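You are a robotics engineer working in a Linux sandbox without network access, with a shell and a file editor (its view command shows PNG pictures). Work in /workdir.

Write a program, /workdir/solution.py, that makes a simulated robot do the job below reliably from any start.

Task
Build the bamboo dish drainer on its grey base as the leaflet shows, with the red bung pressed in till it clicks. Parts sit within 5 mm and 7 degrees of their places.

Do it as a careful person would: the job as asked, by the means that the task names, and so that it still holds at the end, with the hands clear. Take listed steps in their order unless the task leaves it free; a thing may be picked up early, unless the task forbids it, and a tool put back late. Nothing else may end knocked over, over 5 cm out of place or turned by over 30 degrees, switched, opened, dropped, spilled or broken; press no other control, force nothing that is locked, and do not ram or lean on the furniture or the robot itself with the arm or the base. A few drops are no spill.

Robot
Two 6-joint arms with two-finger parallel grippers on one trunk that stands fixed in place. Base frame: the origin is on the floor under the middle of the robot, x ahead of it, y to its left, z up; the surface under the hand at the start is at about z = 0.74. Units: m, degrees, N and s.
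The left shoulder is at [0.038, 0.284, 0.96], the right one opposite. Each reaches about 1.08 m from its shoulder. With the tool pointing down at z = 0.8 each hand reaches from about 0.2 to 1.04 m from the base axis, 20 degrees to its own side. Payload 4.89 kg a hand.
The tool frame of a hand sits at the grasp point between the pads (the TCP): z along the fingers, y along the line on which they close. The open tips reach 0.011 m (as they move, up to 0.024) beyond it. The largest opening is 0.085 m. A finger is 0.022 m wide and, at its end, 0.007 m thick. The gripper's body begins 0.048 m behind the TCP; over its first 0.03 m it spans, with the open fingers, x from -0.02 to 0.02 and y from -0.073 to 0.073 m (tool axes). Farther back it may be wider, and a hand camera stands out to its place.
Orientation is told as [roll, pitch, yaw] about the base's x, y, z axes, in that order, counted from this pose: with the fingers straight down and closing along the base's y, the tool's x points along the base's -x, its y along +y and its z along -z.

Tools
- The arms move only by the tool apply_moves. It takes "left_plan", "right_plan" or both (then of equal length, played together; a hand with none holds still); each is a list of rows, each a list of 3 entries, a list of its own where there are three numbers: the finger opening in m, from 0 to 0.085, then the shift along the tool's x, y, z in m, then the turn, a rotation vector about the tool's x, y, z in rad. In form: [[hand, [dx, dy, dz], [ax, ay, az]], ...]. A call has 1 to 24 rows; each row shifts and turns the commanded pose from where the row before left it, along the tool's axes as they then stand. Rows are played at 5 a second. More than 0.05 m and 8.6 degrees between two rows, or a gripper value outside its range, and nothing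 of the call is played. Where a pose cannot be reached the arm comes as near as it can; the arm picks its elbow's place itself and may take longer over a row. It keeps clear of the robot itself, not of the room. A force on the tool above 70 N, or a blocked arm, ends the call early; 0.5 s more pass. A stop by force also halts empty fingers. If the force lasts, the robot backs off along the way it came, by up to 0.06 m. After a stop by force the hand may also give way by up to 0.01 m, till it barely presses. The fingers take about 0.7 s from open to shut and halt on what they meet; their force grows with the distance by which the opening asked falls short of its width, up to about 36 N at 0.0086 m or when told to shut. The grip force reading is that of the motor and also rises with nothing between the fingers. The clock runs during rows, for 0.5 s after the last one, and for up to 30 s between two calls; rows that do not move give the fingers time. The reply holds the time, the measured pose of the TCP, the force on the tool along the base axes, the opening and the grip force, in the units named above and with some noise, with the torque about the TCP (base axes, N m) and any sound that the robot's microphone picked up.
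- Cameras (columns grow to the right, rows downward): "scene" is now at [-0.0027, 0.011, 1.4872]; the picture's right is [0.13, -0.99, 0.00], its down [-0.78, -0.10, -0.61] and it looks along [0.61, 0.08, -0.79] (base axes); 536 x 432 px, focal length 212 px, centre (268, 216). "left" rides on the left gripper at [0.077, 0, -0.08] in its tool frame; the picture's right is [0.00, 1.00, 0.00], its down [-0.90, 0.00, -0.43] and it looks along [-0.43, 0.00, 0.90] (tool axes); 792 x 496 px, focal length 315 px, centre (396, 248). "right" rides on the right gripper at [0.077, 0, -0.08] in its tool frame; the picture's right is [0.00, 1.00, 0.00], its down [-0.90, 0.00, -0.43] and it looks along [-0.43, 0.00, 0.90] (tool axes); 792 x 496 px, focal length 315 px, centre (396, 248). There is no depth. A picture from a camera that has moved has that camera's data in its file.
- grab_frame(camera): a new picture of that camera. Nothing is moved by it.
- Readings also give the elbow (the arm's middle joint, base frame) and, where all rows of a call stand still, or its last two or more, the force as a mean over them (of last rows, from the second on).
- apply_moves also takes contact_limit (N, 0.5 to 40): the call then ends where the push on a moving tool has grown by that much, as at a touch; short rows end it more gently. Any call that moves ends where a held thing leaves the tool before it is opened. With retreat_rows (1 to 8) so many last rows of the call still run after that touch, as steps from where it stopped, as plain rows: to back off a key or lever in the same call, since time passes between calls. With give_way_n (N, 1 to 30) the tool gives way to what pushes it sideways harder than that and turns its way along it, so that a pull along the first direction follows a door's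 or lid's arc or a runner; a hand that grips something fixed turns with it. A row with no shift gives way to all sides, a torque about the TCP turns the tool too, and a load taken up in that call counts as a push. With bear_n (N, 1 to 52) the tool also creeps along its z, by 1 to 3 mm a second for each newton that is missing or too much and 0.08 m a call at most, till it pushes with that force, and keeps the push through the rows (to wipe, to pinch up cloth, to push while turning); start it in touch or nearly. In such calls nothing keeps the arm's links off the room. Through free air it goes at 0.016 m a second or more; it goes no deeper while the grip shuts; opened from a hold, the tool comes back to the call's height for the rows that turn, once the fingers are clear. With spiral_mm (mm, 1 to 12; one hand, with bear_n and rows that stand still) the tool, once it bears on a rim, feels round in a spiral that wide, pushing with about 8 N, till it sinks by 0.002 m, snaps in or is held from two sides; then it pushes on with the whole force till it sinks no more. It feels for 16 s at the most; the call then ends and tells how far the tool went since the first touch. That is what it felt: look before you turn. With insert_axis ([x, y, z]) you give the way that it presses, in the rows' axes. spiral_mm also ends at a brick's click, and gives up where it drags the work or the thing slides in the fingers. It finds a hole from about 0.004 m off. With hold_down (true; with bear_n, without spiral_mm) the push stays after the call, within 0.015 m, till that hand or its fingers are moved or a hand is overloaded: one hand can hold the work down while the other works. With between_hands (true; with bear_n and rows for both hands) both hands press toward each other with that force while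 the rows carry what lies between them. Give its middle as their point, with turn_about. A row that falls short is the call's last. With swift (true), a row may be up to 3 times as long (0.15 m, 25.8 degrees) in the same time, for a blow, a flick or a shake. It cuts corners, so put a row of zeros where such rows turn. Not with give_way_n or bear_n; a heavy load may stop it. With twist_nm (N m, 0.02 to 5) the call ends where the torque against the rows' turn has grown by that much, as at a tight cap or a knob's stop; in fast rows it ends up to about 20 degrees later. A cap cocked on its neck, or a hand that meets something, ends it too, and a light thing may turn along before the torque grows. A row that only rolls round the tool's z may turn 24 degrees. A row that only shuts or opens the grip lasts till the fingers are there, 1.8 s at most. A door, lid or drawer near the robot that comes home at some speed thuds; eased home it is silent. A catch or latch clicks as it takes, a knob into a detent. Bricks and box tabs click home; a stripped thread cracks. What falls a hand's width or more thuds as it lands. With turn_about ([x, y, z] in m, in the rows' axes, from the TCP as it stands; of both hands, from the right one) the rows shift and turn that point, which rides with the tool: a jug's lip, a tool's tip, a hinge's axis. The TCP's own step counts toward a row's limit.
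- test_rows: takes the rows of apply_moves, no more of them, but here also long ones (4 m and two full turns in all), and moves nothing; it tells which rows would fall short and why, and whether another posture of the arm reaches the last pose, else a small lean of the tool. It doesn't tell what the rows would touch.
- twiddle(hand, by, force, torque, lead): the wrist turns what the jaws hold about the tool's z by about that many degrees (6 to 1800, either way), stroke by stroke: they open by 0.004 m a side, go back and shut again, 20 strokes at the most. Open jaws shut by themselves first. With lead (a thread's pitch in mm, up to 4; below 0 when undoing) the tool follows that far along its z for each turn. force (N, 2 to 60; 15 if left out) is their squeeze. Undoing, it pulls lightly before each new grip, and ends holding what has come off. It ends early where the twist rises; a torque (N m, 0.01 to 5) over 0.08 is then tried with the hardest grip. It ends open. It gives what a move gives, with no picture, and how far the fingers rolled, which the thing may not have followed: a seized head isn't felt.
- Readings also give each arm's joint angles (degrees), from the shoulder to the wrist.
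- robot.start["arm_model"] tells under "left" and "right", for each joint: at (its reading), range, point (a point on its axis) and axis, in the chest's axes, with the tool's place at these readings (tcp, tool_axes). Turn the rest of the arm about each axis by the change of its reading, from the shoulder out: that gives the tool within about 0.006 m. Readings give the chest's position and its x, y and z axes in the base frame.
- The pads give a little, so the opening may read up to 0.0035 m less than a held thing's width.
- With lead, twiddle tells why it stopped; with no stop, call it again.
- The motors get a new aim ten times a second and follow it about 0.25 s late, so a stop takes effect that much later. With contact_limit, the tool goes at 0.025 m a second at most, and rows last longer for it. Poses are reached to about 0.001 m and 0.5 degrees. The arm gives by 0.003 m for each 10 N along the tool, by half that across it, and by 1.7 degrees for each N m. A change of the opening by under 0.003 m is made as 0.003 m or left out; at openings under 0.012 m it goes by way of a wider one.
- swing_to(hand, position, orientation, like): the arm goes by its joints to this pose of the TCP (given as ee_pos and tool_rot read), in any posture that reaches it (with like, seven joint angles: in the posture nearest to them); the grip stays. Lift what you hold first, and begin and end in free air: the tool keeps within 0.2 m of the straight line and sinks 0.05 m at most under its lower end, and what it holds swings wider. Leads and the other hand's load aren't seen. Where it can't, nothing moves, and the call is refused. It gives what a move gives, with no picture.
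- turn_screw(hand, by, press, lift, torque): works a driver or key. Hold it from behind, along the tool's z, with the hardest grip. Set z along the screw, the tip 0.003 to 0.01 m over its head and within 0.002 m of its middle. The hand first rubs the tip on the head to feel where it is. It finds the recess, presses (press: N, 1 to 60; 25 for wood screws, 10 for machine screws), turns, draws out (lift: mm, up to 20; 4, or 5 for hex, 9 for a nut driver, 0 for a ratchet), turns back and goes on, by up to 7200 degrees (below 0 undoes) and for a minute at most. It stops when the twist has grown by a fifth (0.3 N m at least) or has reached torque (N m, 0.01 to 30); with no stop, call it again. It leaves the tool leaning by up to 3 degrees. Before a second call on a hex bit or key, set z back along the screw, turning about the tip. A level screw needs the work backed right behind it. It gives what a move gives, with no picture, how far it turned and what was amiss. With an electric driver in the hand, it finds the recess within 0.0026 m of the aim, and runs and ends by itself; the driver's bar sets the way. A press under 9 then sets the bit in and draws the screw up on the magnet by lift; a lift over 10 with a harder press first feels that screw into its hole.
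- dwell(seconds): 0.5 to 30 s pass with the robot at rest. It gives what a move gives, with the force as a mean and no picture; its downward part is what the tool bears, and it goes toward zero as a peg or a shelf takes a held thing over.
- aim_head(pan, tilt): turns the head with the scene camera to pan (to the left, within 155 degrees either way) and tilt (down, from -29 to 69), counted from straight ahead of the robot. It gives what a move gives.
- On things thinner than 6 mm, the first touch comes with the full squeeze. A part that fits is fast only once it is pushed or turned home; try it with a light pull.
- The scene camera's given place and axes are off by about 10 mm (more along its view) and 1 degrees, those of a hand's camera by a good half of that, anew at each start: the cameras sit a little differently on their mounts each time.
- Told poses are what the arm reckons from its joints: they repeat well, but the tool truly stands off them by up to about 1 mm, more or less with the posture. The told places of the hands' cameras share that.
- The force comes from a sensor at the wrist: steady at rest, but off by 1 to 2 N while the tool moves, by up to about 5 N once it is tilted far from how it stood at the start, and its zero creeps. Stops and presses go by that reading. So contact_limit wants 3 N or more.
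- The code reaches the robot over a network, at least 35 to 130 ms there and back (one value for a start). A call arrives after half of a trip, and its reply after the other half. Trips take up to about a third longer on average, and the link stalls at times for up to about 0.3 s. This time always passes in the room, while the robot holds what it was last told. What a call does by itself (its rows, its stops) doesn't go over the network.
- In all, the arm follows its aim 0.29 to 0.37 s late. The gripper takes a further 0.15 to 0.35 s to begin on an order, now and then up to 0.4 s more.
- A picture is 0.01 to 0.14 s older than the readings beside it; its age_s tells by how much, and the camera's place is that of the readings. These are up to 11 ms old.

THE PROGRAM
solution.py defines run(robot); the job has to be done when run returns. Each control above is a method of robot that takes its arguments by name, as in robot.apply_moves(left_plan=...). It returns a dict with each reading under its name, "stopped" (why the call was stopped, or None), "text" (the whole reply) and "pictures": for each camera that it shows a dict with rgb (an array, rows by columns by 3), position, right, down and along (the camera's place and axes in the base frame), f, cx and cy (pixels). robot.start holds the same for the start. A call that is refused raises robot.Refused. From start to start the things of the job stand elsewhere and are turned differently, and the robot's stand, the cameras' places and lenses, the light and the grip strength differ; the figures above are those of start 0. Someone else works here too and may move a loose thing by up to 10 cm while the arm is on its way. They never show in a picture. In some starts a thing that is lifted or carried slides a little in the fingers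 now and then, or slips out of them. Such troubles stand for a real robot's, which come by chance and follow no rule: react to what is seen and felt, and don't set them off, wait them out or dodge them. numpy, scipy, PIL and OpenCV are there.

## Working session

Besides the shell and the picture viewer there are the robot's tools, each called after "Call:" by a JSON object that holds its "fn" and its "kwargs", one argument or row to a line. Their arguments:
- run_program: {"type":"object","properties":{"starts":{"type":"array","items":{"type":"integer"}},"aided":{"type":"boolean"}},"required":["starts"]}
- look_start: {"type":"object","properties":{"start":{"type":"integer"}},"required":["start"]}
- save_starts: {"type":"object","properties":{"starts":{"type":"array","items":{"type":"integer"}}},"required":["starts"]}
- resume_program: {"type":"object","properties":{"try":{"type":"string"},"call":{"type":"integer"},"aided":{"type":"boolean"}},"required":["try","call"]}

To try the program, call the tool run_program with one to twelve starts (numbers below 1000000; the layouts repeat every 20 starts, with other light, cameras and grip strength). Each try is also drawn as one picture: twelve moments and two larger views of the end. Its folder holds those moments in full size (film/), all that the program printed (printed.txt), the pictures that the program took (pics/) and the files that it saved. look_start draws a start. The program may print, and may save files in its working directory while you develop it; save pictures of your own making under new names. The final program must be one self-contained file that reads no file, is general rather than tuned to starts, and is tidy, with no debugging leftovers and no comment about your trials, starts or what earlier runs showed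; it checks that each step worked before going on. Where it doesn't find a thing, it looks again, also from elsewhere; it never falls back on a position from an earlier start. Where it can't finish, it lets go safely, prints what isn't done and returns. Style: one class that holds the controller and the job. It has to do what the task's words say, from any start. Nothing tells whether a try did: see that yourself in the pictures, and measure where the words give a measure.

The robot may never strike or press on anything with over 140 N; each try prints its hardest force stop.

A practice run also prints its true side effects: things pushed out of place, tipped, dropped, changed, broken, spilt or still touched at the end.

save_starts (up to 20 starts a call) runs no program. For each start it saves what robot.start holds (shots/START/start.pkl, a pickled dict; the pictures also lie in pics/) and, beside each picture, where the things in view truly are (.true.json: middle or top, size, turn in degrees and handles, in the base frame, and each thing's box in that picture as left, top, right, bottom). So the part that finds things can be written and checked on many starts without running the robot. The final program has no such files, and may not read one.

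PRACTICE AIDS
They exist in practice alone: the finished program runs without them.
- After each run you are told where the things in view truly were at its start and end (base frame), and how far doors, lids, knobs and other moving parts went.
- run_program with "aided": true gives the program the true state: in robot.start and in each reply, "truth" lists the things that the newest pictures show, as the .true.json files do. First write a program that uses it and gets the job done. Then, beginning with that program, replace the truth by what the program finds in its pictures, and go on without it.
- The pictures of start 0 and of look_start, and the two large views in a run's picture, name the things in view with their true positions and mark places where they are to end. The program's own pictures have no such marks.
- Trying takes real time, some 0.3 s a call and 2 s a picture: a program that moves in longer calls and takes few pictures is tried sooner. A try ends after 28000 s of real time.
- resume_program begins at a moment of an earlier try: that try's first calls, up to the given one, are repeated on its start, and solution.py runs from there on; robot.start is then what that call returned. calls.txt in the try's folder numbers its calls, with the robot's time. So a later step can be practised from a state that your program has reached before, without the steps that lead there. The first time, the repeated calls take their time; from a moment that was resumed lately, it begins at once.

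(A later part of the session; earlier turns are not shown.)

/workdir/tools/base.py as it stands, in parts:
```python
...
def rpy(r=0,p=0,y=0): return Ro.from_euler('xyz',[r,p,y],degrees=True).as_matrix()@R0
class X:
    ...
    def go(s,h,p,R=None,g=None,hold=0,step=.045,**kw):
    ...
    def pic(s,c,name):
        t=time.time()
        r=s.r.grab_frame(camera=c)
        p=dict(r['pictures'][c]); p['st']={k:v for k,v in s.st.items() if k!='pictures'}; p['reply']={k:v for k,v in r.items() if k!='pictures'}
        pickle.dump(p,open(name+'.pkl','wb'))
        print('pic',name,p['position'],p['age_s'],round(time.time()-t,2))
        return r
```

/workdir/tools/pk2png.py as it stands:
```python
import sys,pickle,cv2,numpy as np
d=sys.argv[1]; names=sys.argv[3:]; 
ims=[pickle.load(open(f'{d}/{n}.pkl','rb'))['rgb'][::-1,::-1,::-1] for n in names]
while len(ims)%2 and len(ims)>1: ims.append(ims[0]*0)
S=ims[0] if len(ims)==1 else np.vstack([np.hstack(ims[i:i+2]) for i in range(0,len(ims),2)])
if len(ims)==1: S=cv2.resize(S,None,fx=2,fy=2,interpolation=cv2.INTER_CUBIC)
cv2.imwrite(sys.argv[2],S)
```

View /workdir/v/a.png

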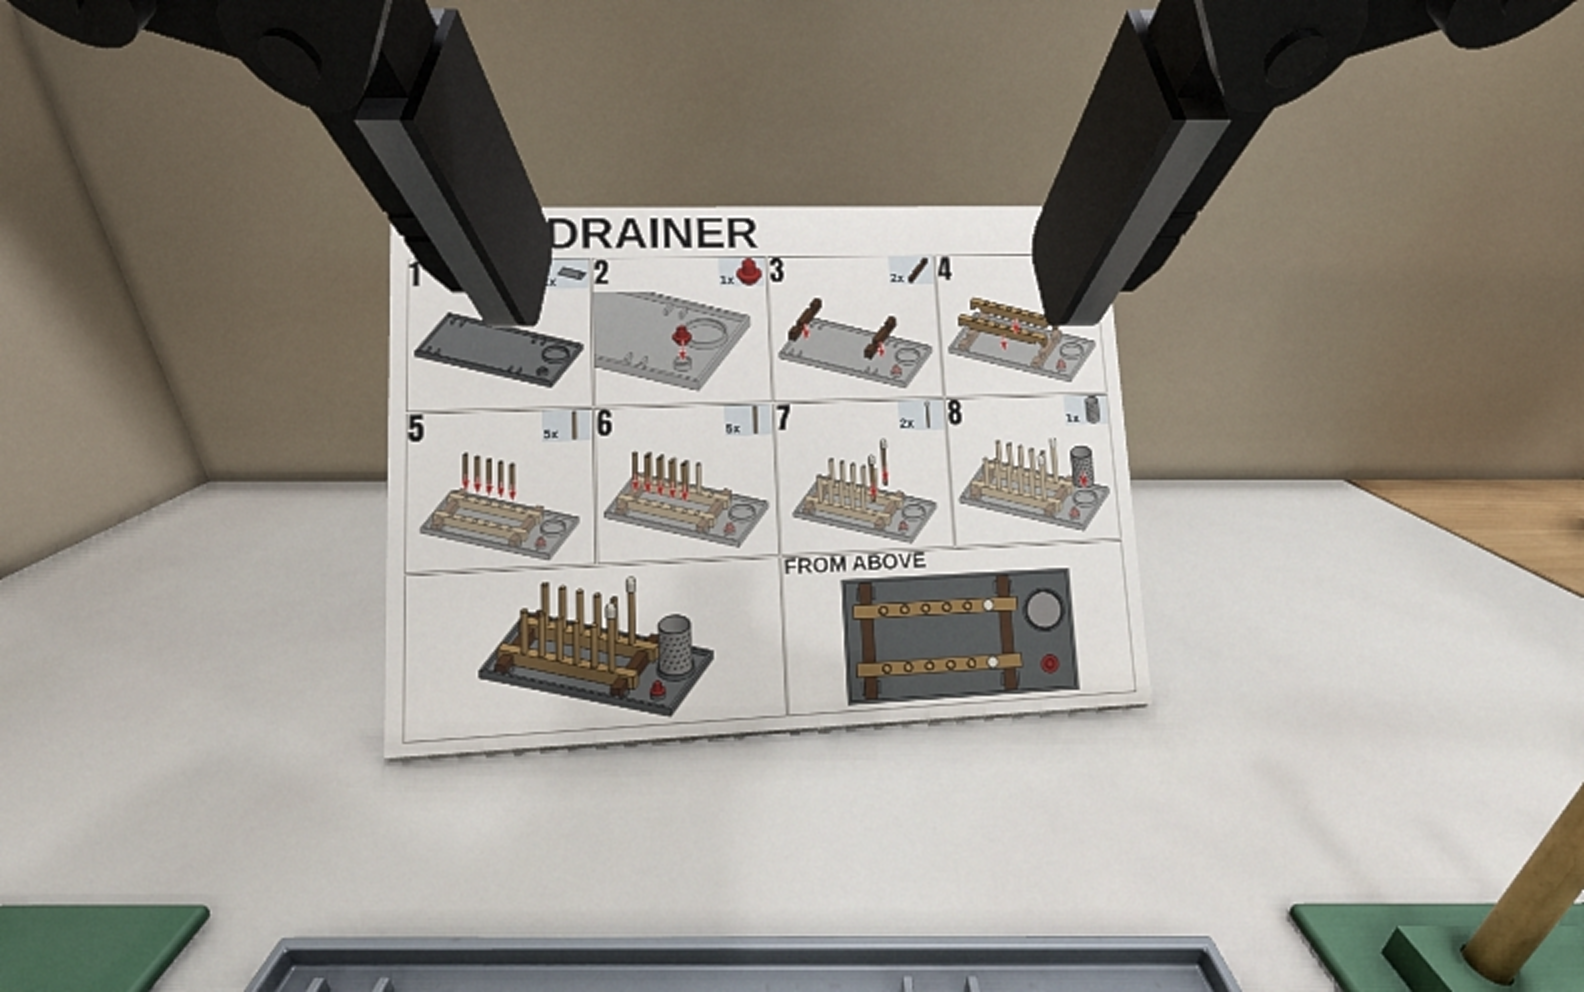

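View /workdir/v/b.png

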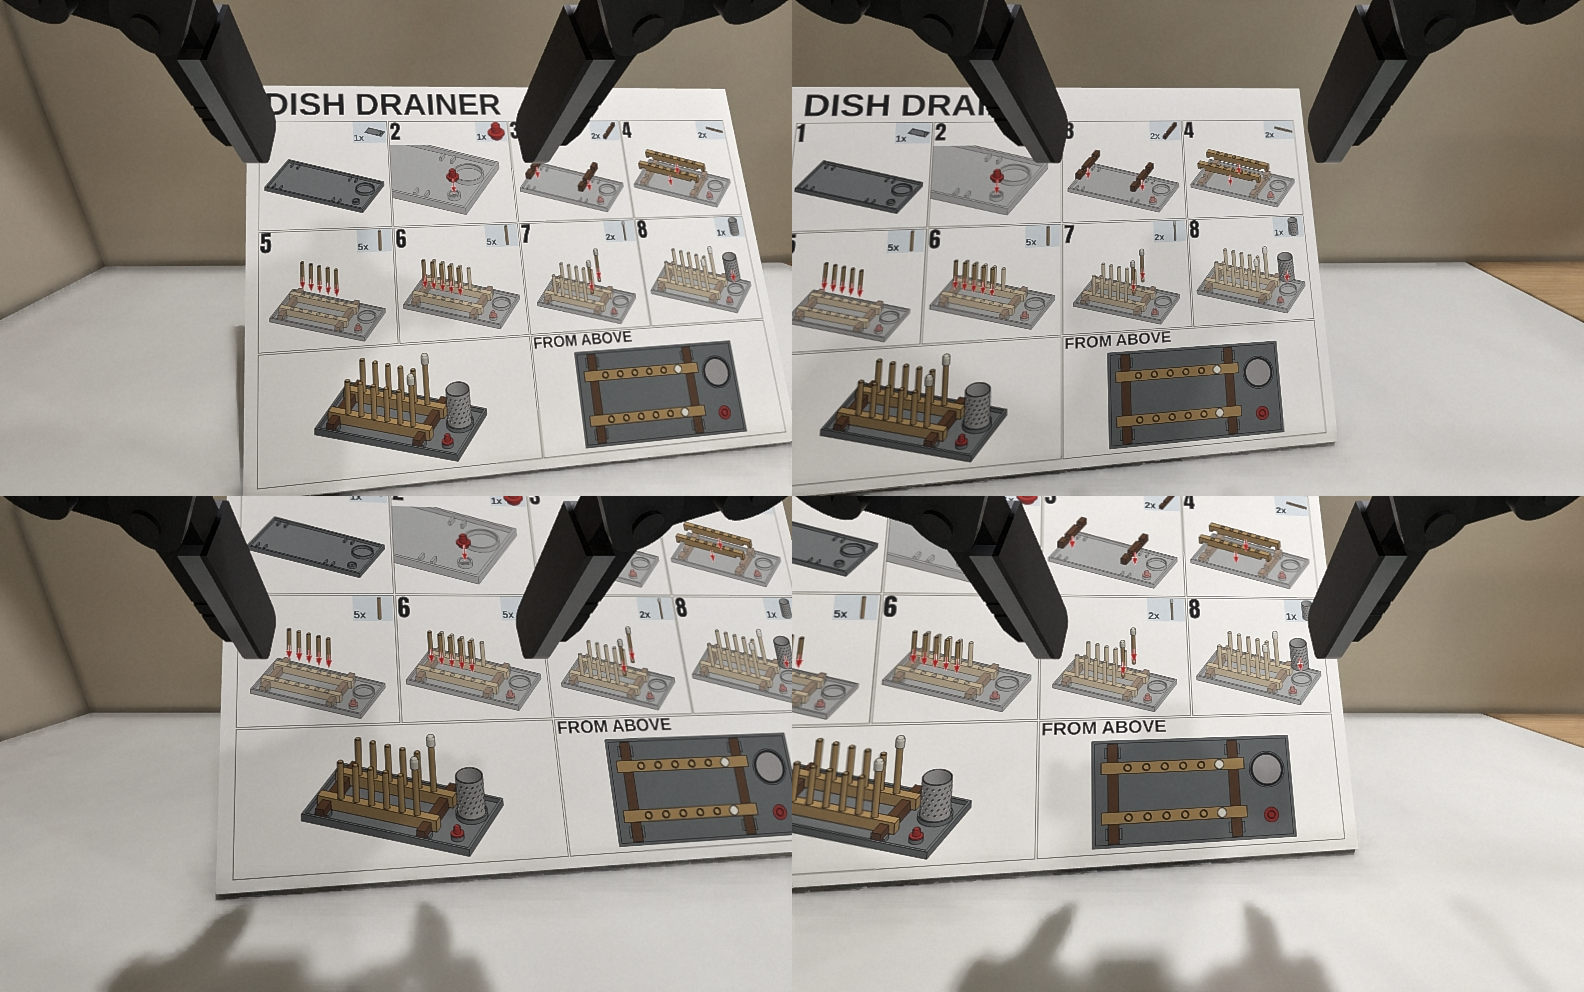

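View /workdir/v/c.png

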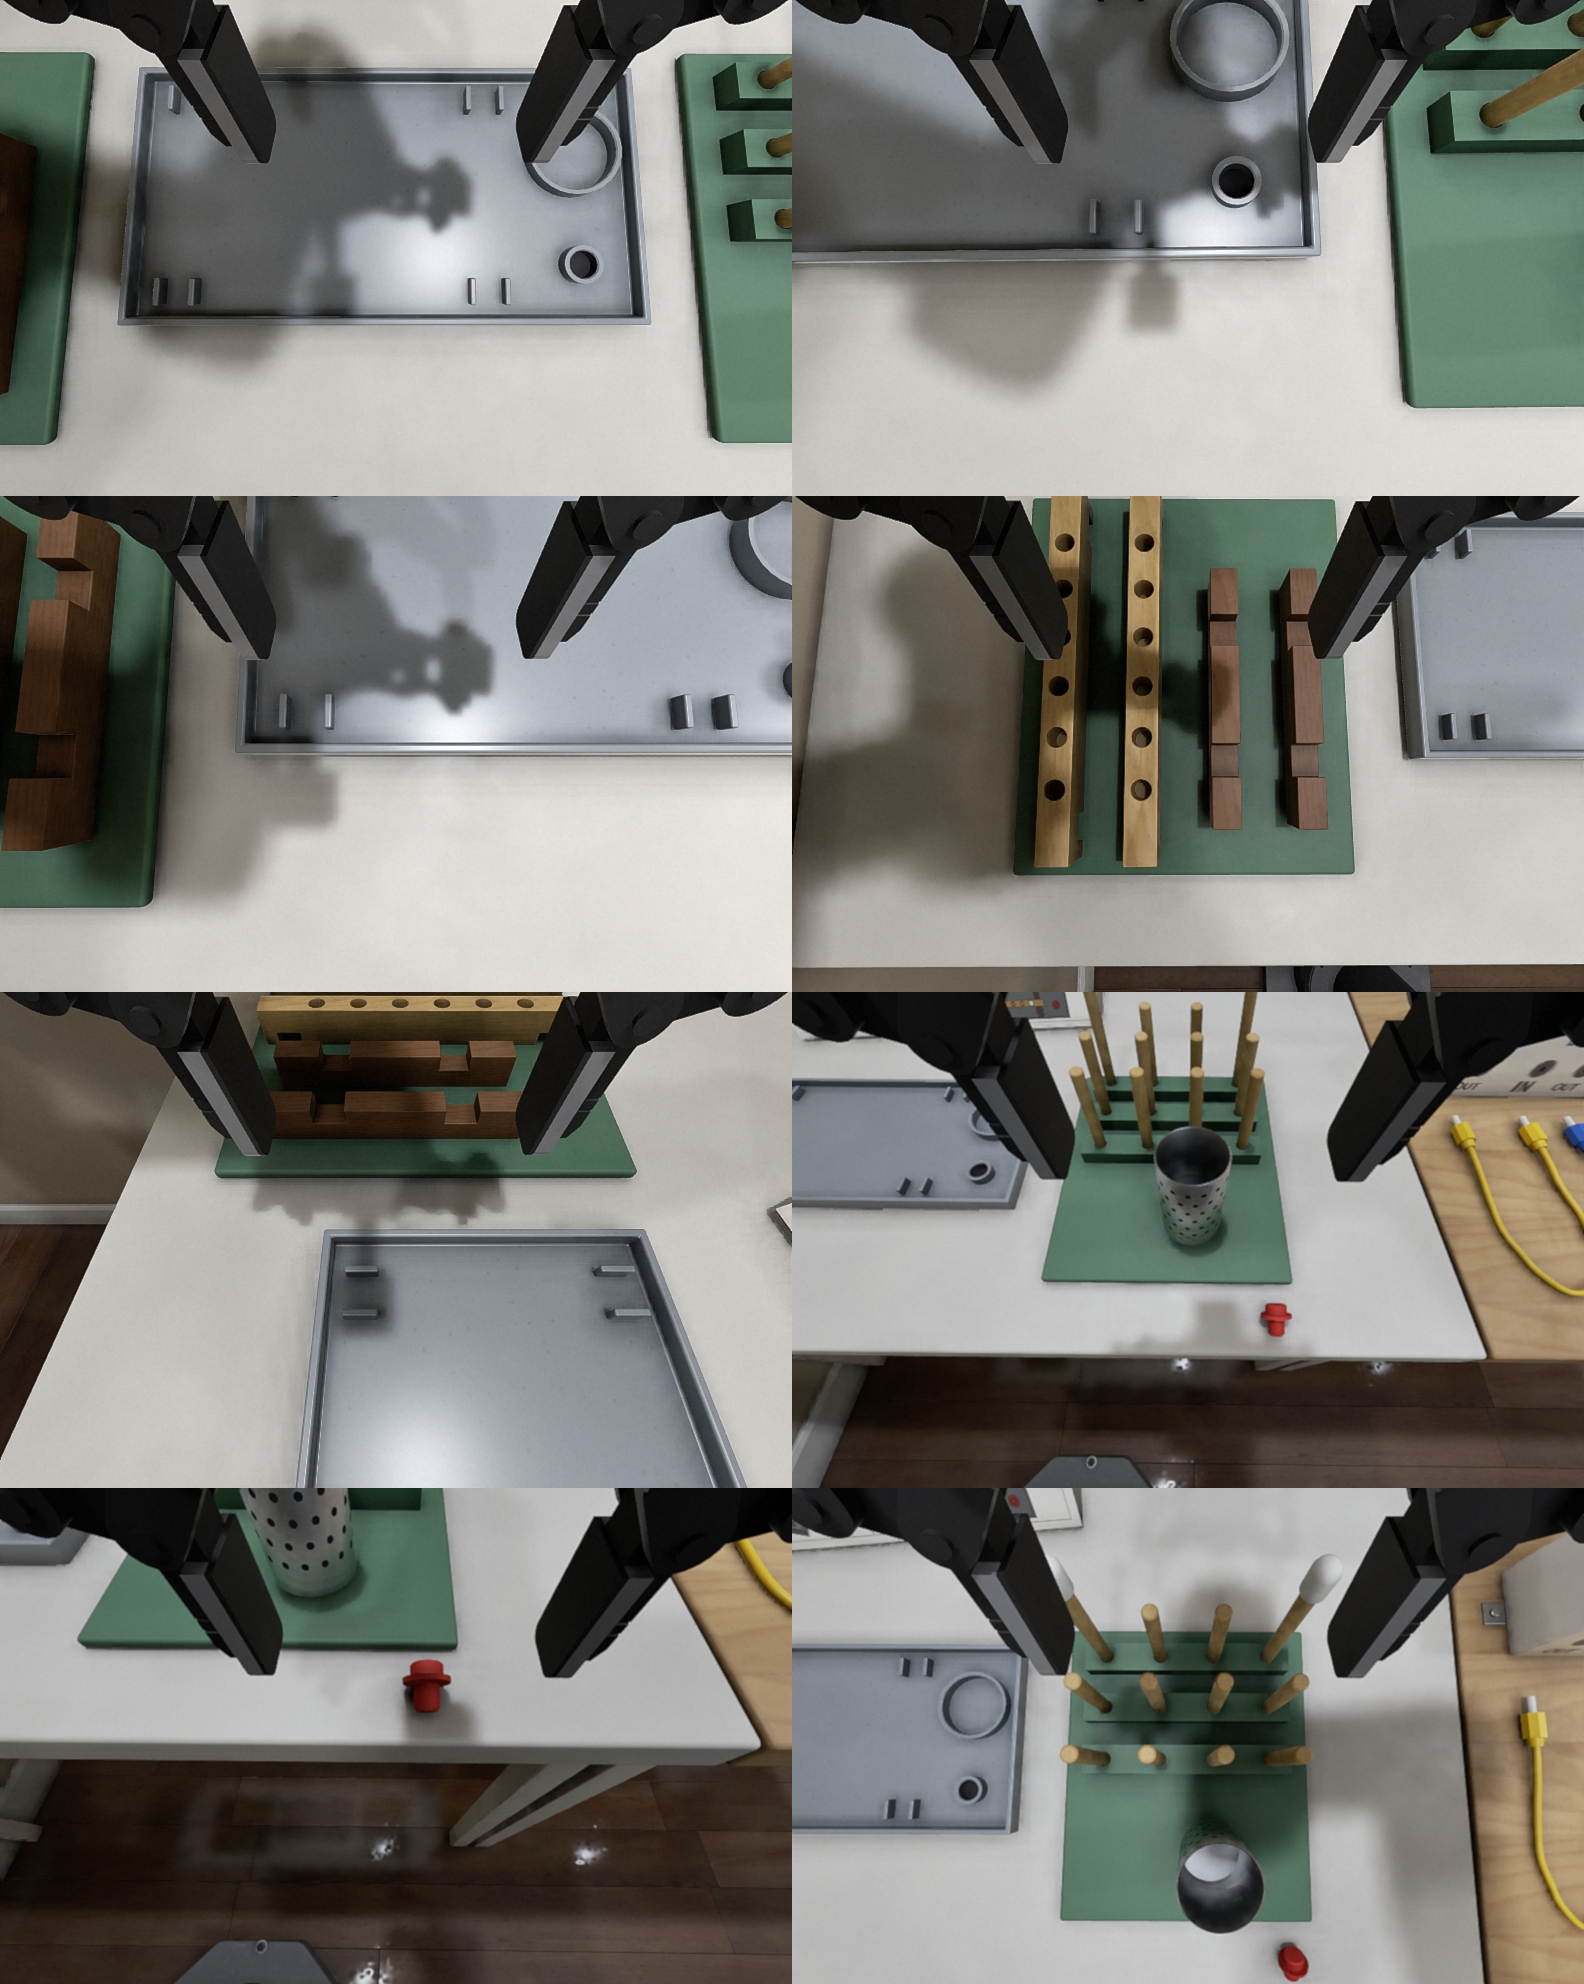

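```bash
cd /workdir; cat >> tools/base.py <<'E'
CAM=np.array([.077,0,-.0805]); CAL=np.array([-.43,0,.903])
def lookpose(target,dist,yaw,pitch,roll=0):
    R=Ro.from_euler('z',yaw,degrees=True).as_matrix()@rpy(roll,pitch,0)
    cam=np.array(target)-dist*(R@CAL)
    return cam-R@CAM,R
E
cat tools/base.py > solution.py; cat >> solution.py <<'E'
def run(robot):
    x=X(robot)
    def view(h,name,t,d,yaw,pitch,roll=0,g=None):
        p,R=lookpose(t,d,yaw,pitch,roll)
        x.go(h,p,R,g=g,hold=4); x.pic(h,name)
    i=0
    for t,d,yaw,pitch,roll in [((.78,.1,.78),.36,0,-15,0),((.78,.1,.78),.36,40,-10,0),((.78,.1,.78),.36,-40,-10,0),((.70,.1,.74),.36,-80,10,0),((.70,.1,.74),.36,0,0,0),((.70,.1,.74),.36,80,10,0),((.75,.1,.8),.3,0,-20,20),((.75,.1,.8),.3,0,-20,-20),
        ((.6,.1,.74),.3,0,25,0),((.6,.0,.74),.22,0,0,0),((.6,.0,.74),.22,-90,0,0),((.6,.2,.74),.22,-90,0,0),((.6,.2,.74),.22,0,0,0),((.6,.1,.74),.25,90,0,0),
        ((.58,.39,.76),.2,90,0,0),((.58,.5,.76),.2,90,0,0),((.58,.47,.76),.2,0,10,0),((.58,.42,.76),.2,-90,0,0),((.58,.5,.76),.2,-90,-20,0),((.58,.5,.76),.2,-40,-20,0)]:
        view('left',f'L{i}',t,d,yaw,pitch,roll); i+=1
    for g in (.085,.06,.03,.012,0):
        view('left',f'Lg{int(g*1000)}',(.45,.2,.74),.25,0,20,g=g)
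    x.go('left',[.5,.4,1.0],rpy(),g=.085)
    x.go('right',[.55,-.1,1.04],rpy())
    i=0
    for t,d,yaw,pitch,roll in [((.78,.1,.78),.36,0,-15,0),((.78,.1,.78),.36,40,-10,0),((.78,.1,.78),.36,-40,-10,0),((.70,.1,.74),.36,-80,10,0),((.70,.1,.74),.36,0,0,0),((.70,.1,.74),.36,80,10,0),((.75,.1,.8),.3,0,-20,20),((.75,.1,.8),.3,0,-20,-20),
        ((.6,.1,.74),.3,0,25,0),((.6,.0,.74),.22,0,0,0),((.65,-.22,.8),.28,-90,0,0),((.65,-.22,.8),.28,0,0,0),((.65,-.22,.8),.28,90,0,0),((.52,-.27,.8),.25,90,0,0),((.41,-.32,.75),.2,90,0,0),((.41,-.32,.75),.17,70,-20,0),((.41,-.32,.75),.17,0,10,0)]:
        view('right',f'R{i}',t,d,yaw,pitch,roll); i+=1
    x.go('right',[.4,-.3,1.0],rpy())
    for g in (.085,.06,.03,.012,0):
        view('right',f'Rg{int(g*1000)}',(.45,.0,.74),.25,0,20,g=g)
    x.go('right',[.55,-.1,.95],rpy(0,0,0),g=.085)
    x.go('left',[.55,.1,1.02],Ro.from_euler('z',-90,degrees=True).as_matrix()@rpy(0,-64,0),hold=3)
    for yaw in (0,90):
        for g in (.085,.03):
            x.go('right',[.55,-.1,.95],rpy(0,0,yaw),g=g,hold=4); x.pic('left',f'G{yaw}_{int(g*1000)}')
E
```

```text
(no output)
```

Call:
{"fn": "run_program", "kwargs": {
  "starts": [0]
}}

```text
start 0: the program ran to its end; ended at 160 s after 107 calls; force stops 0; side effects: none; picture: runs/004_start0/film.png
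truly, at the start (base frame, m): notched drainer foot middle [0.58, 0.417, 0.76], turned -90.0 degrees; drilled drainer rail middle [0.6, 0.521, 0.761], turned 0.0 degrees; notched drainer foot middle [0.58, 0.365, 0.76], turned -90.0 degrees; drilled drainer rail middle [0.6, 0.469, 0.761], turned 0.0 degrees; plate peg middle [0.705, -0.202, 0.799], turned -90.0 degrees; plate peg middle [0.705, -0.252, 0.799], turned -90.0 degrees; plate peg middle [0.657, -0.152, 0.799], turned -90.0 degrees; plate peg middle [0.657, -0.202, 0.799], turned -90.0 degrees; plate peg middle [0.657, -0.252, 0.799], turned -90.0 degrees; tall glass post middle [0.705, -0.152, 0.823], turned -90.0 degrees; plate peg middle [0.657, -0.302, 0.799], turned -90.0 degrees; plate peg middle [0.609, -0.152, 0.799], turned -90.0 degrees; plate peg middle [0.609, -0.202, 0.799], turned -90.0 degrees; plate peg middle [0.609, -0.252, 0.799], turned -90.0 degrees; plate peg middle [0.609, -0.302, 0.799], turned -90.0 degrees; tall glass post middle [0.705, -0.302, 0.823], turned -90.0 degrees
truly, at the end (base frame, m): notched drainer foot middle [0.58, 0.417, 0.76], turned -90.0 degrees; drilled drainer rail middle [0.6, 0.521, 0.761], turned 0.0 degrees; notched drainer foot middle [0.58, 0.365, 0.76], turned -90.0 degrees; drilled drainer rail middle [0.6, 0.469, 0.761], turned 0.0 degrees; plate peg middle [0.705, -0.202, 0.799], turned -90.0 degrees; plate peg middle [0.705, -0.252, 0.799], turned -90.0 degrees; plate peg middle [0.657, -0.152, 0.799], turned -90.0 degrees; plate peg middle [0.657, -0.202, 0.799], turned -90.0 degrees; plate peg middle [0.657, -0.252, 0.799], turned -90.0 degrees; tall glass post middle [0.705, -0.152, 0.823], turned -90.0 degrees; plate peg middle [0.657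, -0.302, 0.799], turned -90.0 degrees; plate peg middle [0.609, -0.152, 0.799], turned -90.0 degrees; plate peg middle [0.609, -0.202, 0.799], turned -90.0 degrees; plate peg middle [0.609, -0.252, 0.799], turned -90.0 degrees; plate peg middle [0.609, -0.302, 0.799], turned -90.0 degrees; tall glass post middle [0.705, -0.302, 0.823], turned -90.0 degrees
 [ 0.5203 -0.3774  1.0255] 0.036 1.46
go right [ 0.41   -0.329   0.8501] err [-0.2  0.6 -0.2] [0.2999 0.1003 0.1003] F [1.5, 0.8, 0.9] gap 0.0852 0.0 None [] t 125.8 2.6
pic R14 [ 0.4102 -0.4061  0.9292] 0.035 1.23
go right [ 0.4027 -0.34    0.8199] err [0.3871 0.5212 0.5592] [ 0.0617 -0.1225 -0.1343] F [1.4, 0.6, -0.2] gap 0.0852 0.1 None [] t 128.1 2.61
pic R15 [ 0.3686 -0.4333  0.8687] 0.023 1.29
go right [ 0.4265 -0.32    0.8212] err [-0.5188 -0.6    -0.9236] [-0.  -0.   0.1] F [0.0, 0.1, 0.4] gap 0.0852 0.1 None [] t 131.7 3.98
pic R16 [ 0.3641 -0.3211  0.9124] 0.052 1.34
go right [ 0.4 -0.3  1. ] err [0.2 0.6 0.3] [ 0.0002 -0.2     0.1   ] F [0.4, 0.3, 0.9] gap 0.0852 0.1 None [] t 133.4 2.09
go right [0.471  0.     0.8869] err [-0.1178 -0.6    -0.722 ] [0. 0. 0.] F [0.0, 0.7, 0.7] gap 0.0852 0.1 None [] t 136.5 3.46
pic Rg85 [ 0.426  -0.0009  0.9875] 0.049 1.16
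go right [0.471  0.     0.8869] err [-0.1178 -0.6    -0.622 ] [0. 0. 0.] F [-0.2, 0.3, 1.3] gap 0.0604 0.0 None [] t 138.9 2.56
pic Rg60 [ 0.426  -0.0009  0.9876] 0.028 1.27
go right [0.471  0.     0.8869] err [-0.2178  0.4     0.178 ] [0. 0. 0.] F [0.2, 0.4, 0.5] gap 0.0304 0.0 None [] t 141.0 2.23
pic Rg30 [0.4259 0.0003 0.9883] 0.051 1.1
go right [0.471  0.     0.8869] err [0.8822 0.5    0.278 ] [0. 0. 0.] F [0.7, 0.3, 0.0] gap 0.0124 0.0 None [] t 143.1 2.11
pic Rg12 [0.4268 0.0004 0.9883] 0.04 1.1
go right [0.471  0.     0.8869] err [-0.1178 -0.6     0.278 ] [0. 0. 0.] F [1.1, 0.5, 0.2] gap 0.0 27.1 None [] t 144.9 1.82
pic Rg0 [ 0.4261 -0.0007  0.9882] 0.024 1.11
go right [ 0.55 -0.1   0.95] err [-0.5 -0.1  0. ] [ 0.0001  0.1    -0.1   ] F [1.1, 0.3, 0.3] gap 0.0852 0.1 None [] t 146.5 1.76
go left [0.55 0.1  1.02] err [-0.3  0.3  0. ] [-0.0021 -0.3945  0.2089] F [0.8, -0.2, 1.3] gap 0.0852 0.0 None [] t 150.5 5.75
go right [ 0.55 -0.1   0.95] err [ 0.2  0.2 -0.4] [-0.1999  0.1002 -0.0998] F [0.5, 0.4, 0.4] gap 0.0852 0.2 None [] t 152.2 1.61
pic G0_85 [0.5492 0.2059 0.9875] 0.049 1.83
go right [ 0.55 -0.1   0.95] err [ 0.4 -0.4 -0.3] [ 0.1001  0.0999 -0.1001] F [1.0, 0.5, 0.2] gap 0.0299 0.1 None [] t 153.9 1.67
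pic G0_30 [0.5492 0.2059 0.9874] 0.03 1.17
go right [ 0.55 -0.1   0.95] err [ 0.4 -0.3 -0.2] [0.1999 0.1002 0.1002] F [0.5, 0.3, 0.9] gap 0.0848 0.1 None [] t 157.8 4.45
pic G90_85 [0.5492 0.2059 0.9874] 0.023 1.4
go right [ 0.55 -0.1   0.95] err [ 0.4 -0.3 -0.2] [ 0.2 -0.   0. ] F [0.6, 0.4, 0.6] gap 0.0304 0.0 None [] t 159.6 2.43
pic G90_30 [0.5492 0.2059 0.9875] 0.034 1.17
```

```bash
cd /workdir; grep '^go' runs/004_start0/printed.txt | cut -c1-130 | awk 'NR%3==0' | head -20; python3 tools/pk2png.py runs/004_start0 v/a.png G0_85 G0_30 G90_85 G90_30 R15 R13 L18 Lg12
```

```text
go left [0.6888 0.1765 1.0074] err [-0.3726  0.0511 -0.6545] [-0.2039 -0.0901  0.0825] F [-0.1, -0.8, 0.7] gap 0.0852 0.0 None [] 
go left [0.6941 0.0664 0.9944] err [ 0.1296  1.0284 -0.8741] [0.0339 0.194  0.1653] F [0.1, -0.2, 0.1] gap 0.0852 0.1 None [] t 18
go left [0.6333 0.1    0.9345] err [ 0.3615 -0.1     0.5628] [-0.4535 -0.2     0.2105] F [0.4, 0.5, -0.8] gap 0.0852 0.0 None [] t
go left [0.6    0.2176 0.8582] err [-0.4  -0.2   0.84] [ 0.0999 -0.1001 -0.1001] F [0.1, -0.3, 0.2] gap 0.0852 0.0 None [] t 36.7 
go left [0.58   0.381  0.8601] err [-0.4 -0.6  1. ] [ 0.1008 -0.2997  0.2997] F [-0.2, -0.6, 0.0] gap 0.0852 0.0 None [] t 47.5 3.
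go left [0.58   0.429  0.8601] err [ 0.4 -0.4  0.2] [-0.2002 -0.0997 -0.1998] F [0.2, -0.1, 0.1] gap 0.0852 0.1 None [] t 57.6 4.8
go left [0.471  0.2    0.8869] err [0.0822 0.4    0.378 ] [-0.094   0.0001 -0.0658] F [0.4, 0.6, -0.4] gap 0.0852 0.1 None [] t 66
go left [0.471  0.2    0.8869] err [0.0822 0.6    0.278 ] [ 0.3757  0.1003 -0.0371] F [0.2, 0.0, -0.3] gap 0.0124 0.0 None [] t 71
go right [ 0.55 -0.1   1.04] err [-0.3 -0.9  0.2] [0.  0.  0.1] F [0.5, 0.1, 0.2] gap 0.0852 0.0 None [] t 77.7 2.93
go right [0.6888 0.1765 1.0074] err [ 0.2274 -0.0489  0.1455] [-0.1509  0.1266 -0.0347] F [1.7, -0.2, 0.7] gap 0.0852 0.0 None [] 
go right [0.6941 0.0664 0.9944] err [ 0.2296  0.7284 -0.6741] [0.1325 0.1767 0.0654] F [-0.3, 0.3, 0.2] gap 0.0852 0.2 None [] t 9
go right [0.6333 0.1    0.9345] err [ 0.4615 -0.2     0.3628] [-0.0907 -0.1     0.0422] F [-0.8, 0.8, 0.1] gap 0.0852 0.0 None [] 
go right [ 0.6066 -0.22    0.9723] err [ 0.4  -0.3  -1.04] [ 0.2003 -0.0995  0.3002] F [1.0, 1.0, 0.6] gap 0.0852 0.1 None [] t 11
go right [ 0.41   -0.329   0.8501] err [-0.2  0.6 -0.2] [0.2999 0.1003 0.1003] F [1.5, 0.8, 0.9] gap 0.0852 0.0 None [] t 125.8 2.
go right [ 0.4 -0.3  1. ] err [0.2 0.6 0.3] [ 0.0002 -0.2     0.1   ] F [0.4, 0.3, 0.9] gap 0.0852 0.1 None [] t 133.4 2.09
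go right [0.471  0.     0.8869] err [-0.2178  0.4     0.178 ] [0. 0. 0.] F [0.2, 0.4, 0.5] gap 0.0304 0.0 None [] t 141.0 2.23
go right [ 0.55 -0.1   0.95] err [-0.5 -0.1  0. ] [ 0.0001  0.1    -0.1   ] F [1.1, 0.3, 0.3] gap 0.0852 0.1 None [] t 146.5 1.76
go right [ 0.55 -0.1   0.95] err [ 0.4 -0.4 -0.3] [ 0.1001  0.0999 -0.1001] F [1.0, 0.5, 0.2] gap 0.0299 0.1 None [] t 153.9 1.67
```

View /workdir/v/a.png

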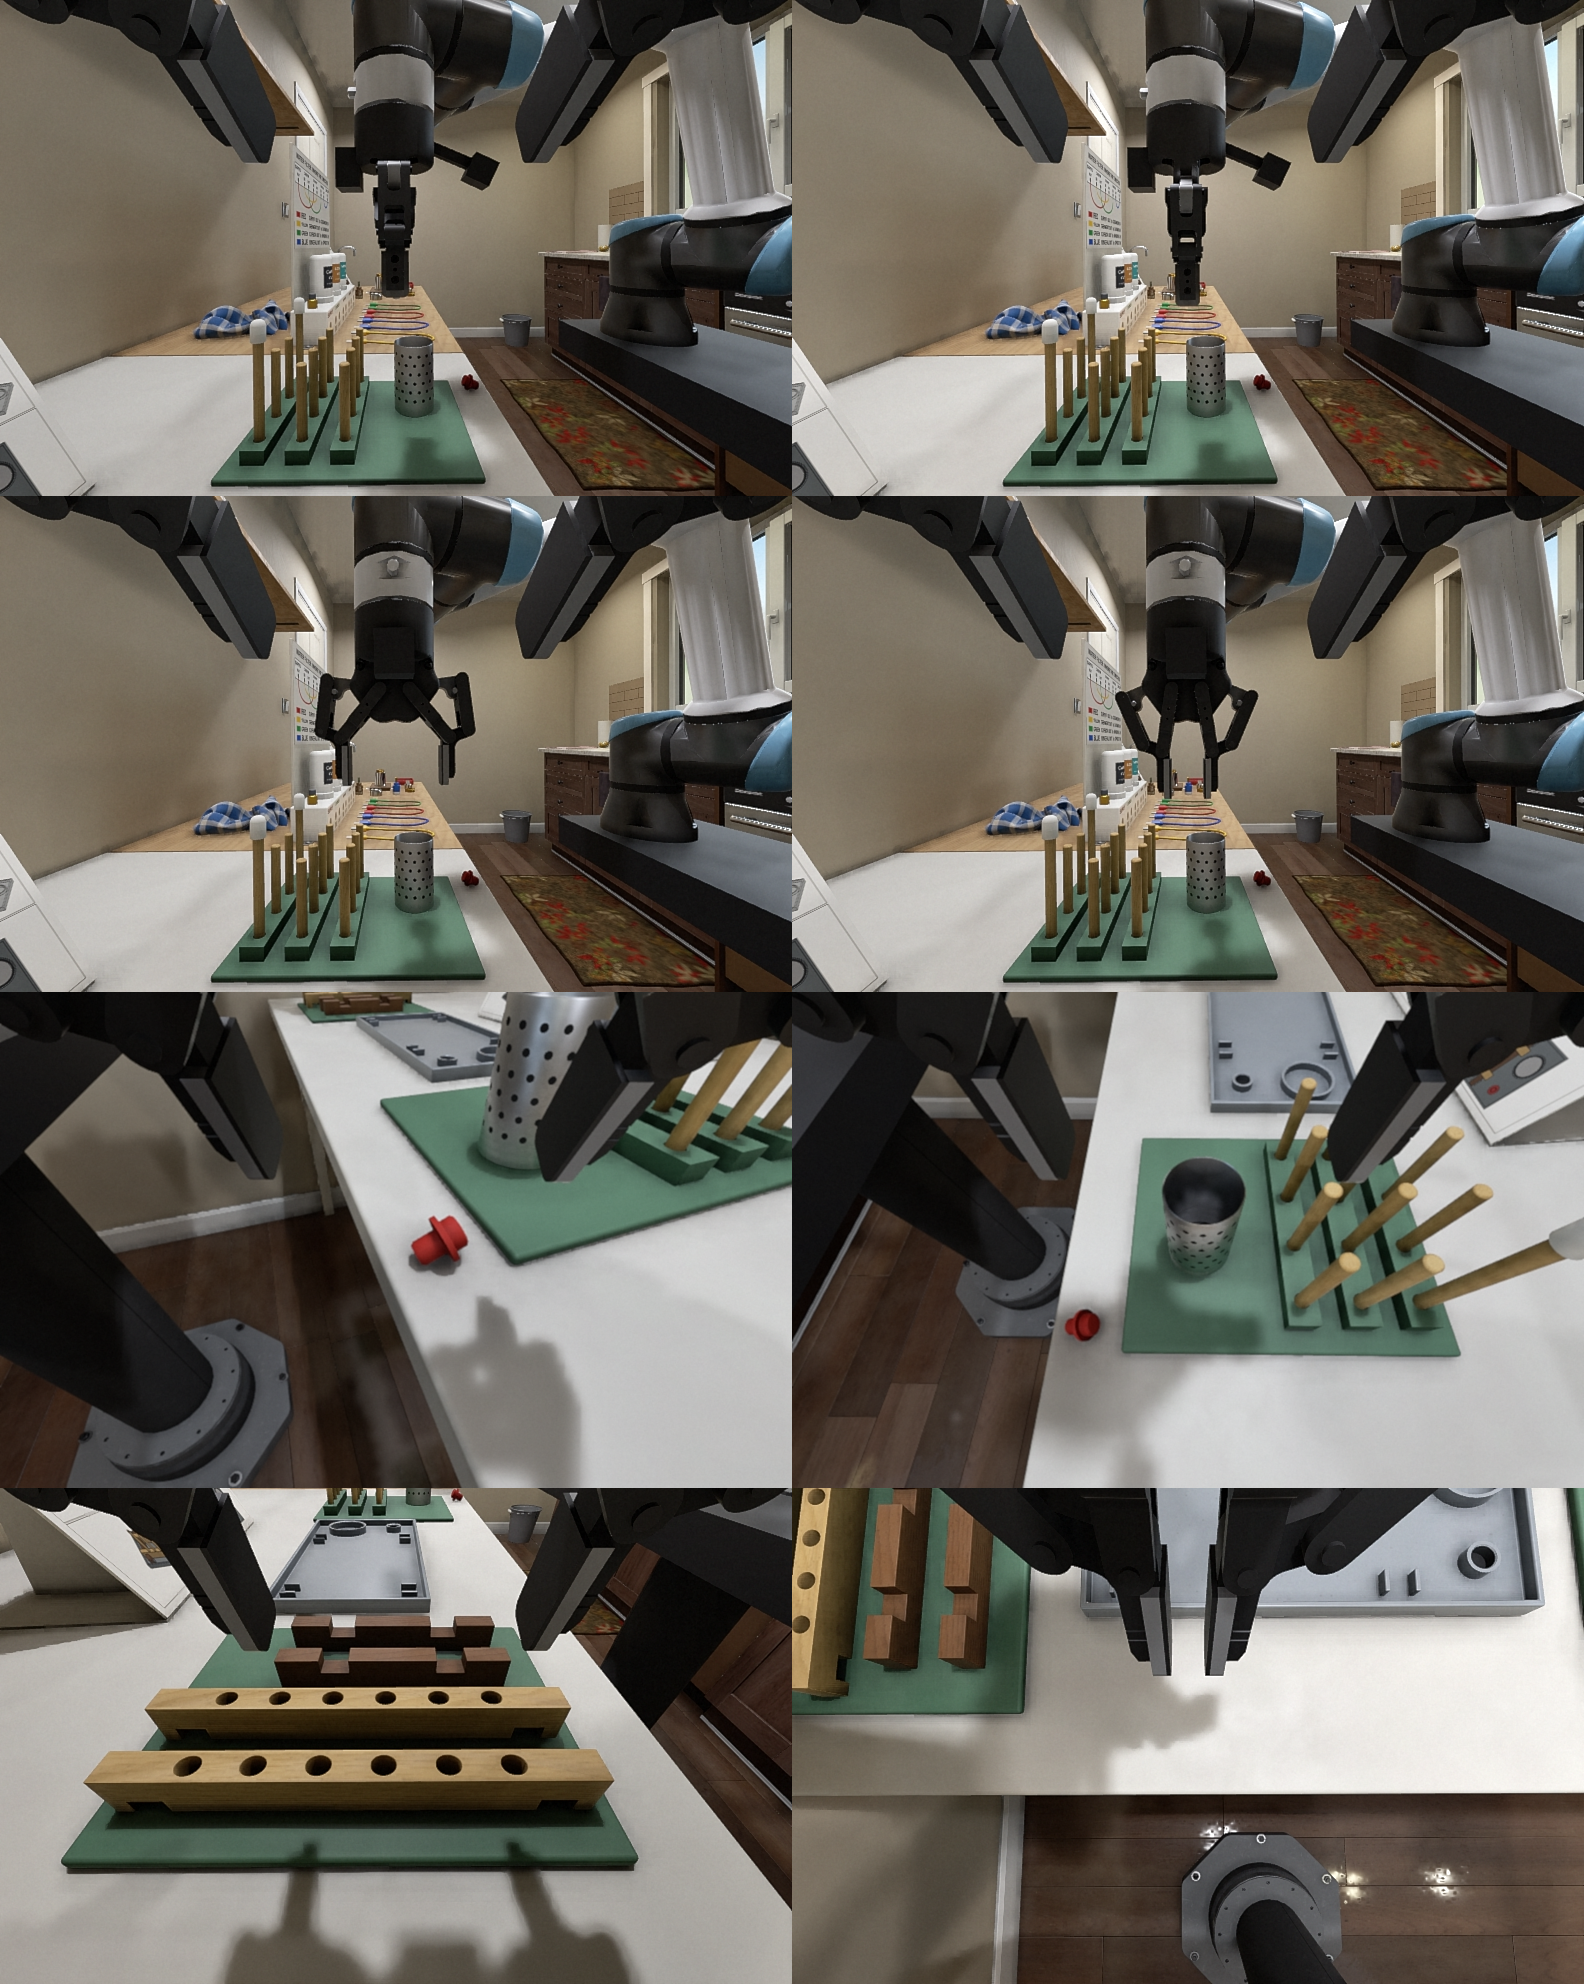

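```bash
cd /workdir; cat > tools/ba.py <<'E'
import pickle,cv2,numpy as np,sys
from scipy.optimize import least_squares
from scipy.spatial.transform import Rotation as Ro
np.set_printoptions(precision=4,suppress=True,linewidth=200)
R0=np.diag([-1.,1,-1])
def load(n): return pickle.load(open(f'runs/004_start0/{n}.pkl','rb'))
for H,hand,N in (('L','left',20),('R','right',17)):
    P=[load(f'{H}{i}') for i in range(N)]
    C=np.array([p['position'] for p in P]); Rc=np.array([np.stack([p['right'],p['down'],p['along']],1) for p in P])
    Rc=Ro.from_matrix(Rc).as_matrix()
    Rt=np.array([Ro.from_euler('xyz',p['st'][hand+'_tool_rot'],degrees=True).as_matrix()@R0 for p in P]); T=np.array([p['st'][hand+'_ee_pos'] for p in P])
    rel=np.einsum('nji,nj->ni',Rt,C-T); print('cam in tool',rel.mean(0),rel.std(0)*1000)
    rr=Ro.from_matrix(np.einsum('nji,njk->nik',Rt,Rc)); print(rr.mean().as_matrix(),np.degrees((rr*rr.mean().inv()).as_rotvec().std(0)))
    sift=cv2.SIFT_create(contrastThreshold=.02)
    K=[]
    for p in P:
        g=cv2.cvtColor(p['rgb'],cv2.COLOR_RGB2GRAY)
        k,d=sift.detectAndCompute(g,None); K.append((np.array([q.pt for q in k])-.25+.5,d))
    obs=[]
    for i in range(N):
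        for j in range(i+1,N):
            m=cv2.BFMatcher().knnMatch(K[i][1],K[j][1],k=2)
            for a,b in m:
                if a.distance<.7*b.distance: obs.append((i,j,*K[i][0][a.queryIdx],*K[j][0][a.trainIdx]))
    obs=np.array(obs); I=obs[:,0].astype(int); J=obs[:,1].astype(int)
    def res(x,full=False):
        dR=Ro.from_rotvec(x[3:6]).as_matrix(); f=315.4+x[6]
        def ray(uv,I):
            n=(uv-[396+x[8],248+x[9]])/f; n=n*(1+x[7]*(n**2).sum(1))[:,None]
            d=np.c_[n,np.ones(len(n))]@dR.T
            d=np.einsum('nij,nj->ni',Rc[I],d); return C[I]+Rc[I]@x[:3],d
        o1,d1=ray(obs[:,2:4],I); o2,d2=ray(obs[:,4:6],J)
        n=np.cross(d1,d2); nn=(n*n).sum(1); b=o2-o1
        t1=(np.cross(b,d2)*n).sum(1)/nn; t2=(np.cross(b,d1)*n).sum(1)/nn
        e=(b*n).sum(1)/np.sqrt(nn)/np.hypot(t1,t2)*315
        return (e,t1,t2,o1+d1*t1[:,None]) if full else e
    e,t1,t2,X=res(np.zeros(10),True)
    ok=(abs(e)<12)&(t1>.14)&(t2>.14)&(t1<1.5)&(X[:,0]>.3)&(X[:,2]>.7)&(X[:,2]<1.05)
    obs=obs[ok];I=I[ok];J=J[ok]
    for free in (6,7,8,10):
        x=np.zeros(free)
        for fs in (3,1,.5):
            r=least_squares(lambda x:res(np.r_[x,np.zeros(10-free)]),x,loss='cauchy',f_scale=fs,x_scale=np.array([1e-3]*6+[1,.01,1,1])[:free]); x=r.x
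        print(H,free,len(obs),x[:3]*1000,np.degrees(x[3:6]),x[6:],np.median(abs(r.fun)),r.cost)
E
python3 tools/ba.py
```

```text
cam in tool [ 0.0771  0.0001 -0.0814] [0.3695 0.4046 0.1665]
[[-0.0002 -0.9022 -0.4313]
 [ 1.      0.0001 -0.0006]
 [ 0.0006 -0.4313  0.9022]] [0.0821 0.0849 0.035 ]
L 6 2896 [ 0.5341 -5.5837  5.6616] [-0.1046 -0.2431 -0.0287] [] 0.29158094278586155 361.1869618073066
L 7 2896 [ 0.583  -5.7185  4.8868] [-0.144  -0.249  -0.0298] [1.0407] 0.29057612834239294 360.37225458061204
L 8 2896 [ 0.6025 -5.8257  3.7299] [-0.1605 -0.2514 -0.0434] [ 1.6971 -0.0024] 0.28744607216160595 359.6930498306172
L 10 2896 [ 0.8245 -5.6484  3.2878] [-0.2718 -0.2625 -0.0444] [ 2.3854 -0.0032  0.15    0.8722] 0.2869301545239611 358.5906578203817
cam in tool [ 0.077  -0.0001 -0.0797] [0.1663 0.1733 0.1794]
[[-0.0002 -0.9023 -0.4311]
 [ 1.      0.0002 -0.0009]
 [ 0.0009 -0.4311  0.9023]] [0.0632 0.0798 0.045 ]
R 6 4176 [ 3.8208  3.1748 12.0725] [-0.6156  0.1889 -0.5845] [] 0.2174515235529128 419.09279210595747
R 7 4176 [ 3.8143  3.0816 11.6016] [-0.6388  0.1899 -0.5866] [0.5892] 0.21693331471084096 418.6714301857676
R 8 4176 [ 3.7917  3.1374 12.2362] [-0.6314  0.1943 -0.5919] [0.2483 0.0013] 0.21519746545988072 418.3814598193265
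R 10 4176 [ 3.568   3.1594 12.2038] [-0.6403  0.2044 -0.598 ] [ 0.3075  0.0013 -0.1603  0.0728] 0.21596502376364207 418.19170460422004
```

```bash
cd /workdir; cat > tools/meas.py <<'E'
import pickle,cv2,numpy as np,sys
from scipy.spatial.transform import Rotation as Ro
np.set_printoptions(precision=4,suppress=True,linewidth=200)
CAL={'L':([.5341,-5.5837,5.6616],[-.1046,-.2431,-.0287]),'R':([3.8208,3.1748,12.0725],[-.6156,.1889,-.5845])}
class V:
    def __init__(s,n,run='004_start0',H=None):
        p=pickle.load(open(f'runs/{run}/{n}.pkl','rb')); s.p=p; s.rgb=p['rgb']
        H=H or ('R' if n[0]=='R' else 'L')
        Rc=Ro.from_matrix(np.stack([p['right'],p['down'],p['along']],1)).as_matrix()
        s.C=p['position']+Rc@np.array(CAL[H][0])/1000; s.R=Rc@Ro.from_rotvec(CAL[H][1],degrees=True).as_matrix()
    def proj(s,X):
        c=(np.array(X)-s.C)@s.R; return c[...,:2]/c[...,2:]*315.4+[395.5,247.5]
    def ortho(s,o,a,b,w,h,res):
        u,v=np.meshgrid(np.arange(int(w/res))*res,np.arange(int(h/res))*res)
        uv=s.proj(np.array(o)+u[...,None]*np.array(a)+v[...,None]*np.array(b)).astype('f4')
        return cv2.remap(s.rgb,uv[...,0],uv[...,1],cv2.INTER_CUBIC)[...,::-1].copy()
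def grid(im,res,step,u0,v0,su=1,sv=1,gain=1):
    im=np.clip(255*(im/255.)**(1/gain),0,255).astype('u1')
    for i in range(0,im.shape[1],int(round(step/res))):
        cv2.line(im,(i,0),(i,8),(0,255,255),1); cv2.putText(im,f'{(u0+su*i*res)*1000:.0f}',(i+1,20),0,.38,(0,255,255),1)
        for j in range(0,im.shape[0],int(round(step/res))): cv2.circle(im,(i,j),1,(0,0,255),-1)
    for j in range(0,im.shape[0],int(round(step/res))):
        cv2.line(im,(0,j),(8,j),(0,255,255),1); cv2.putText(im,f'{(v0+sv*j*res)*1000:.0f}',(9,j+4),0,.38,(0,255,255),1)
    return im
E
cat > tools/m1.py <<'E'
from meas import *
r=.00025
a=grid(V('L8').ortho([.71,.29,.754],[0,-1,0],[-1,0,0],.39,.22,r),r,.01,.29,.71,-1,-1)
b=grid(V('L9').ortho([.70,.08,.754],[0,-1,0],[-1,0,0],.195,.2,r),r,.01,.08,.70,-1,-1)
c=grid(V('L10').ortho([.70,.08,.754],[0,-1,0],[-1,0,0],.195,.2,r),r,.01,.08,.70,-1,-1)
cv2.imwrite('v/a.png',np.vstack([a,np.hstack([b,c])]))
E
PYTHONPATH=tools python3 tools/m1.py
```

```text
Traceback (most recent call last):
  File "/workdir/tools/m1.py", line 1, in <module>
    from meas import *
  File "/workdir/tools/meas.py", line 1, in <module>
    import pickle,cv2,numpy as np,sys
ModuleNotFoundError: No module named 'cv2'
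```

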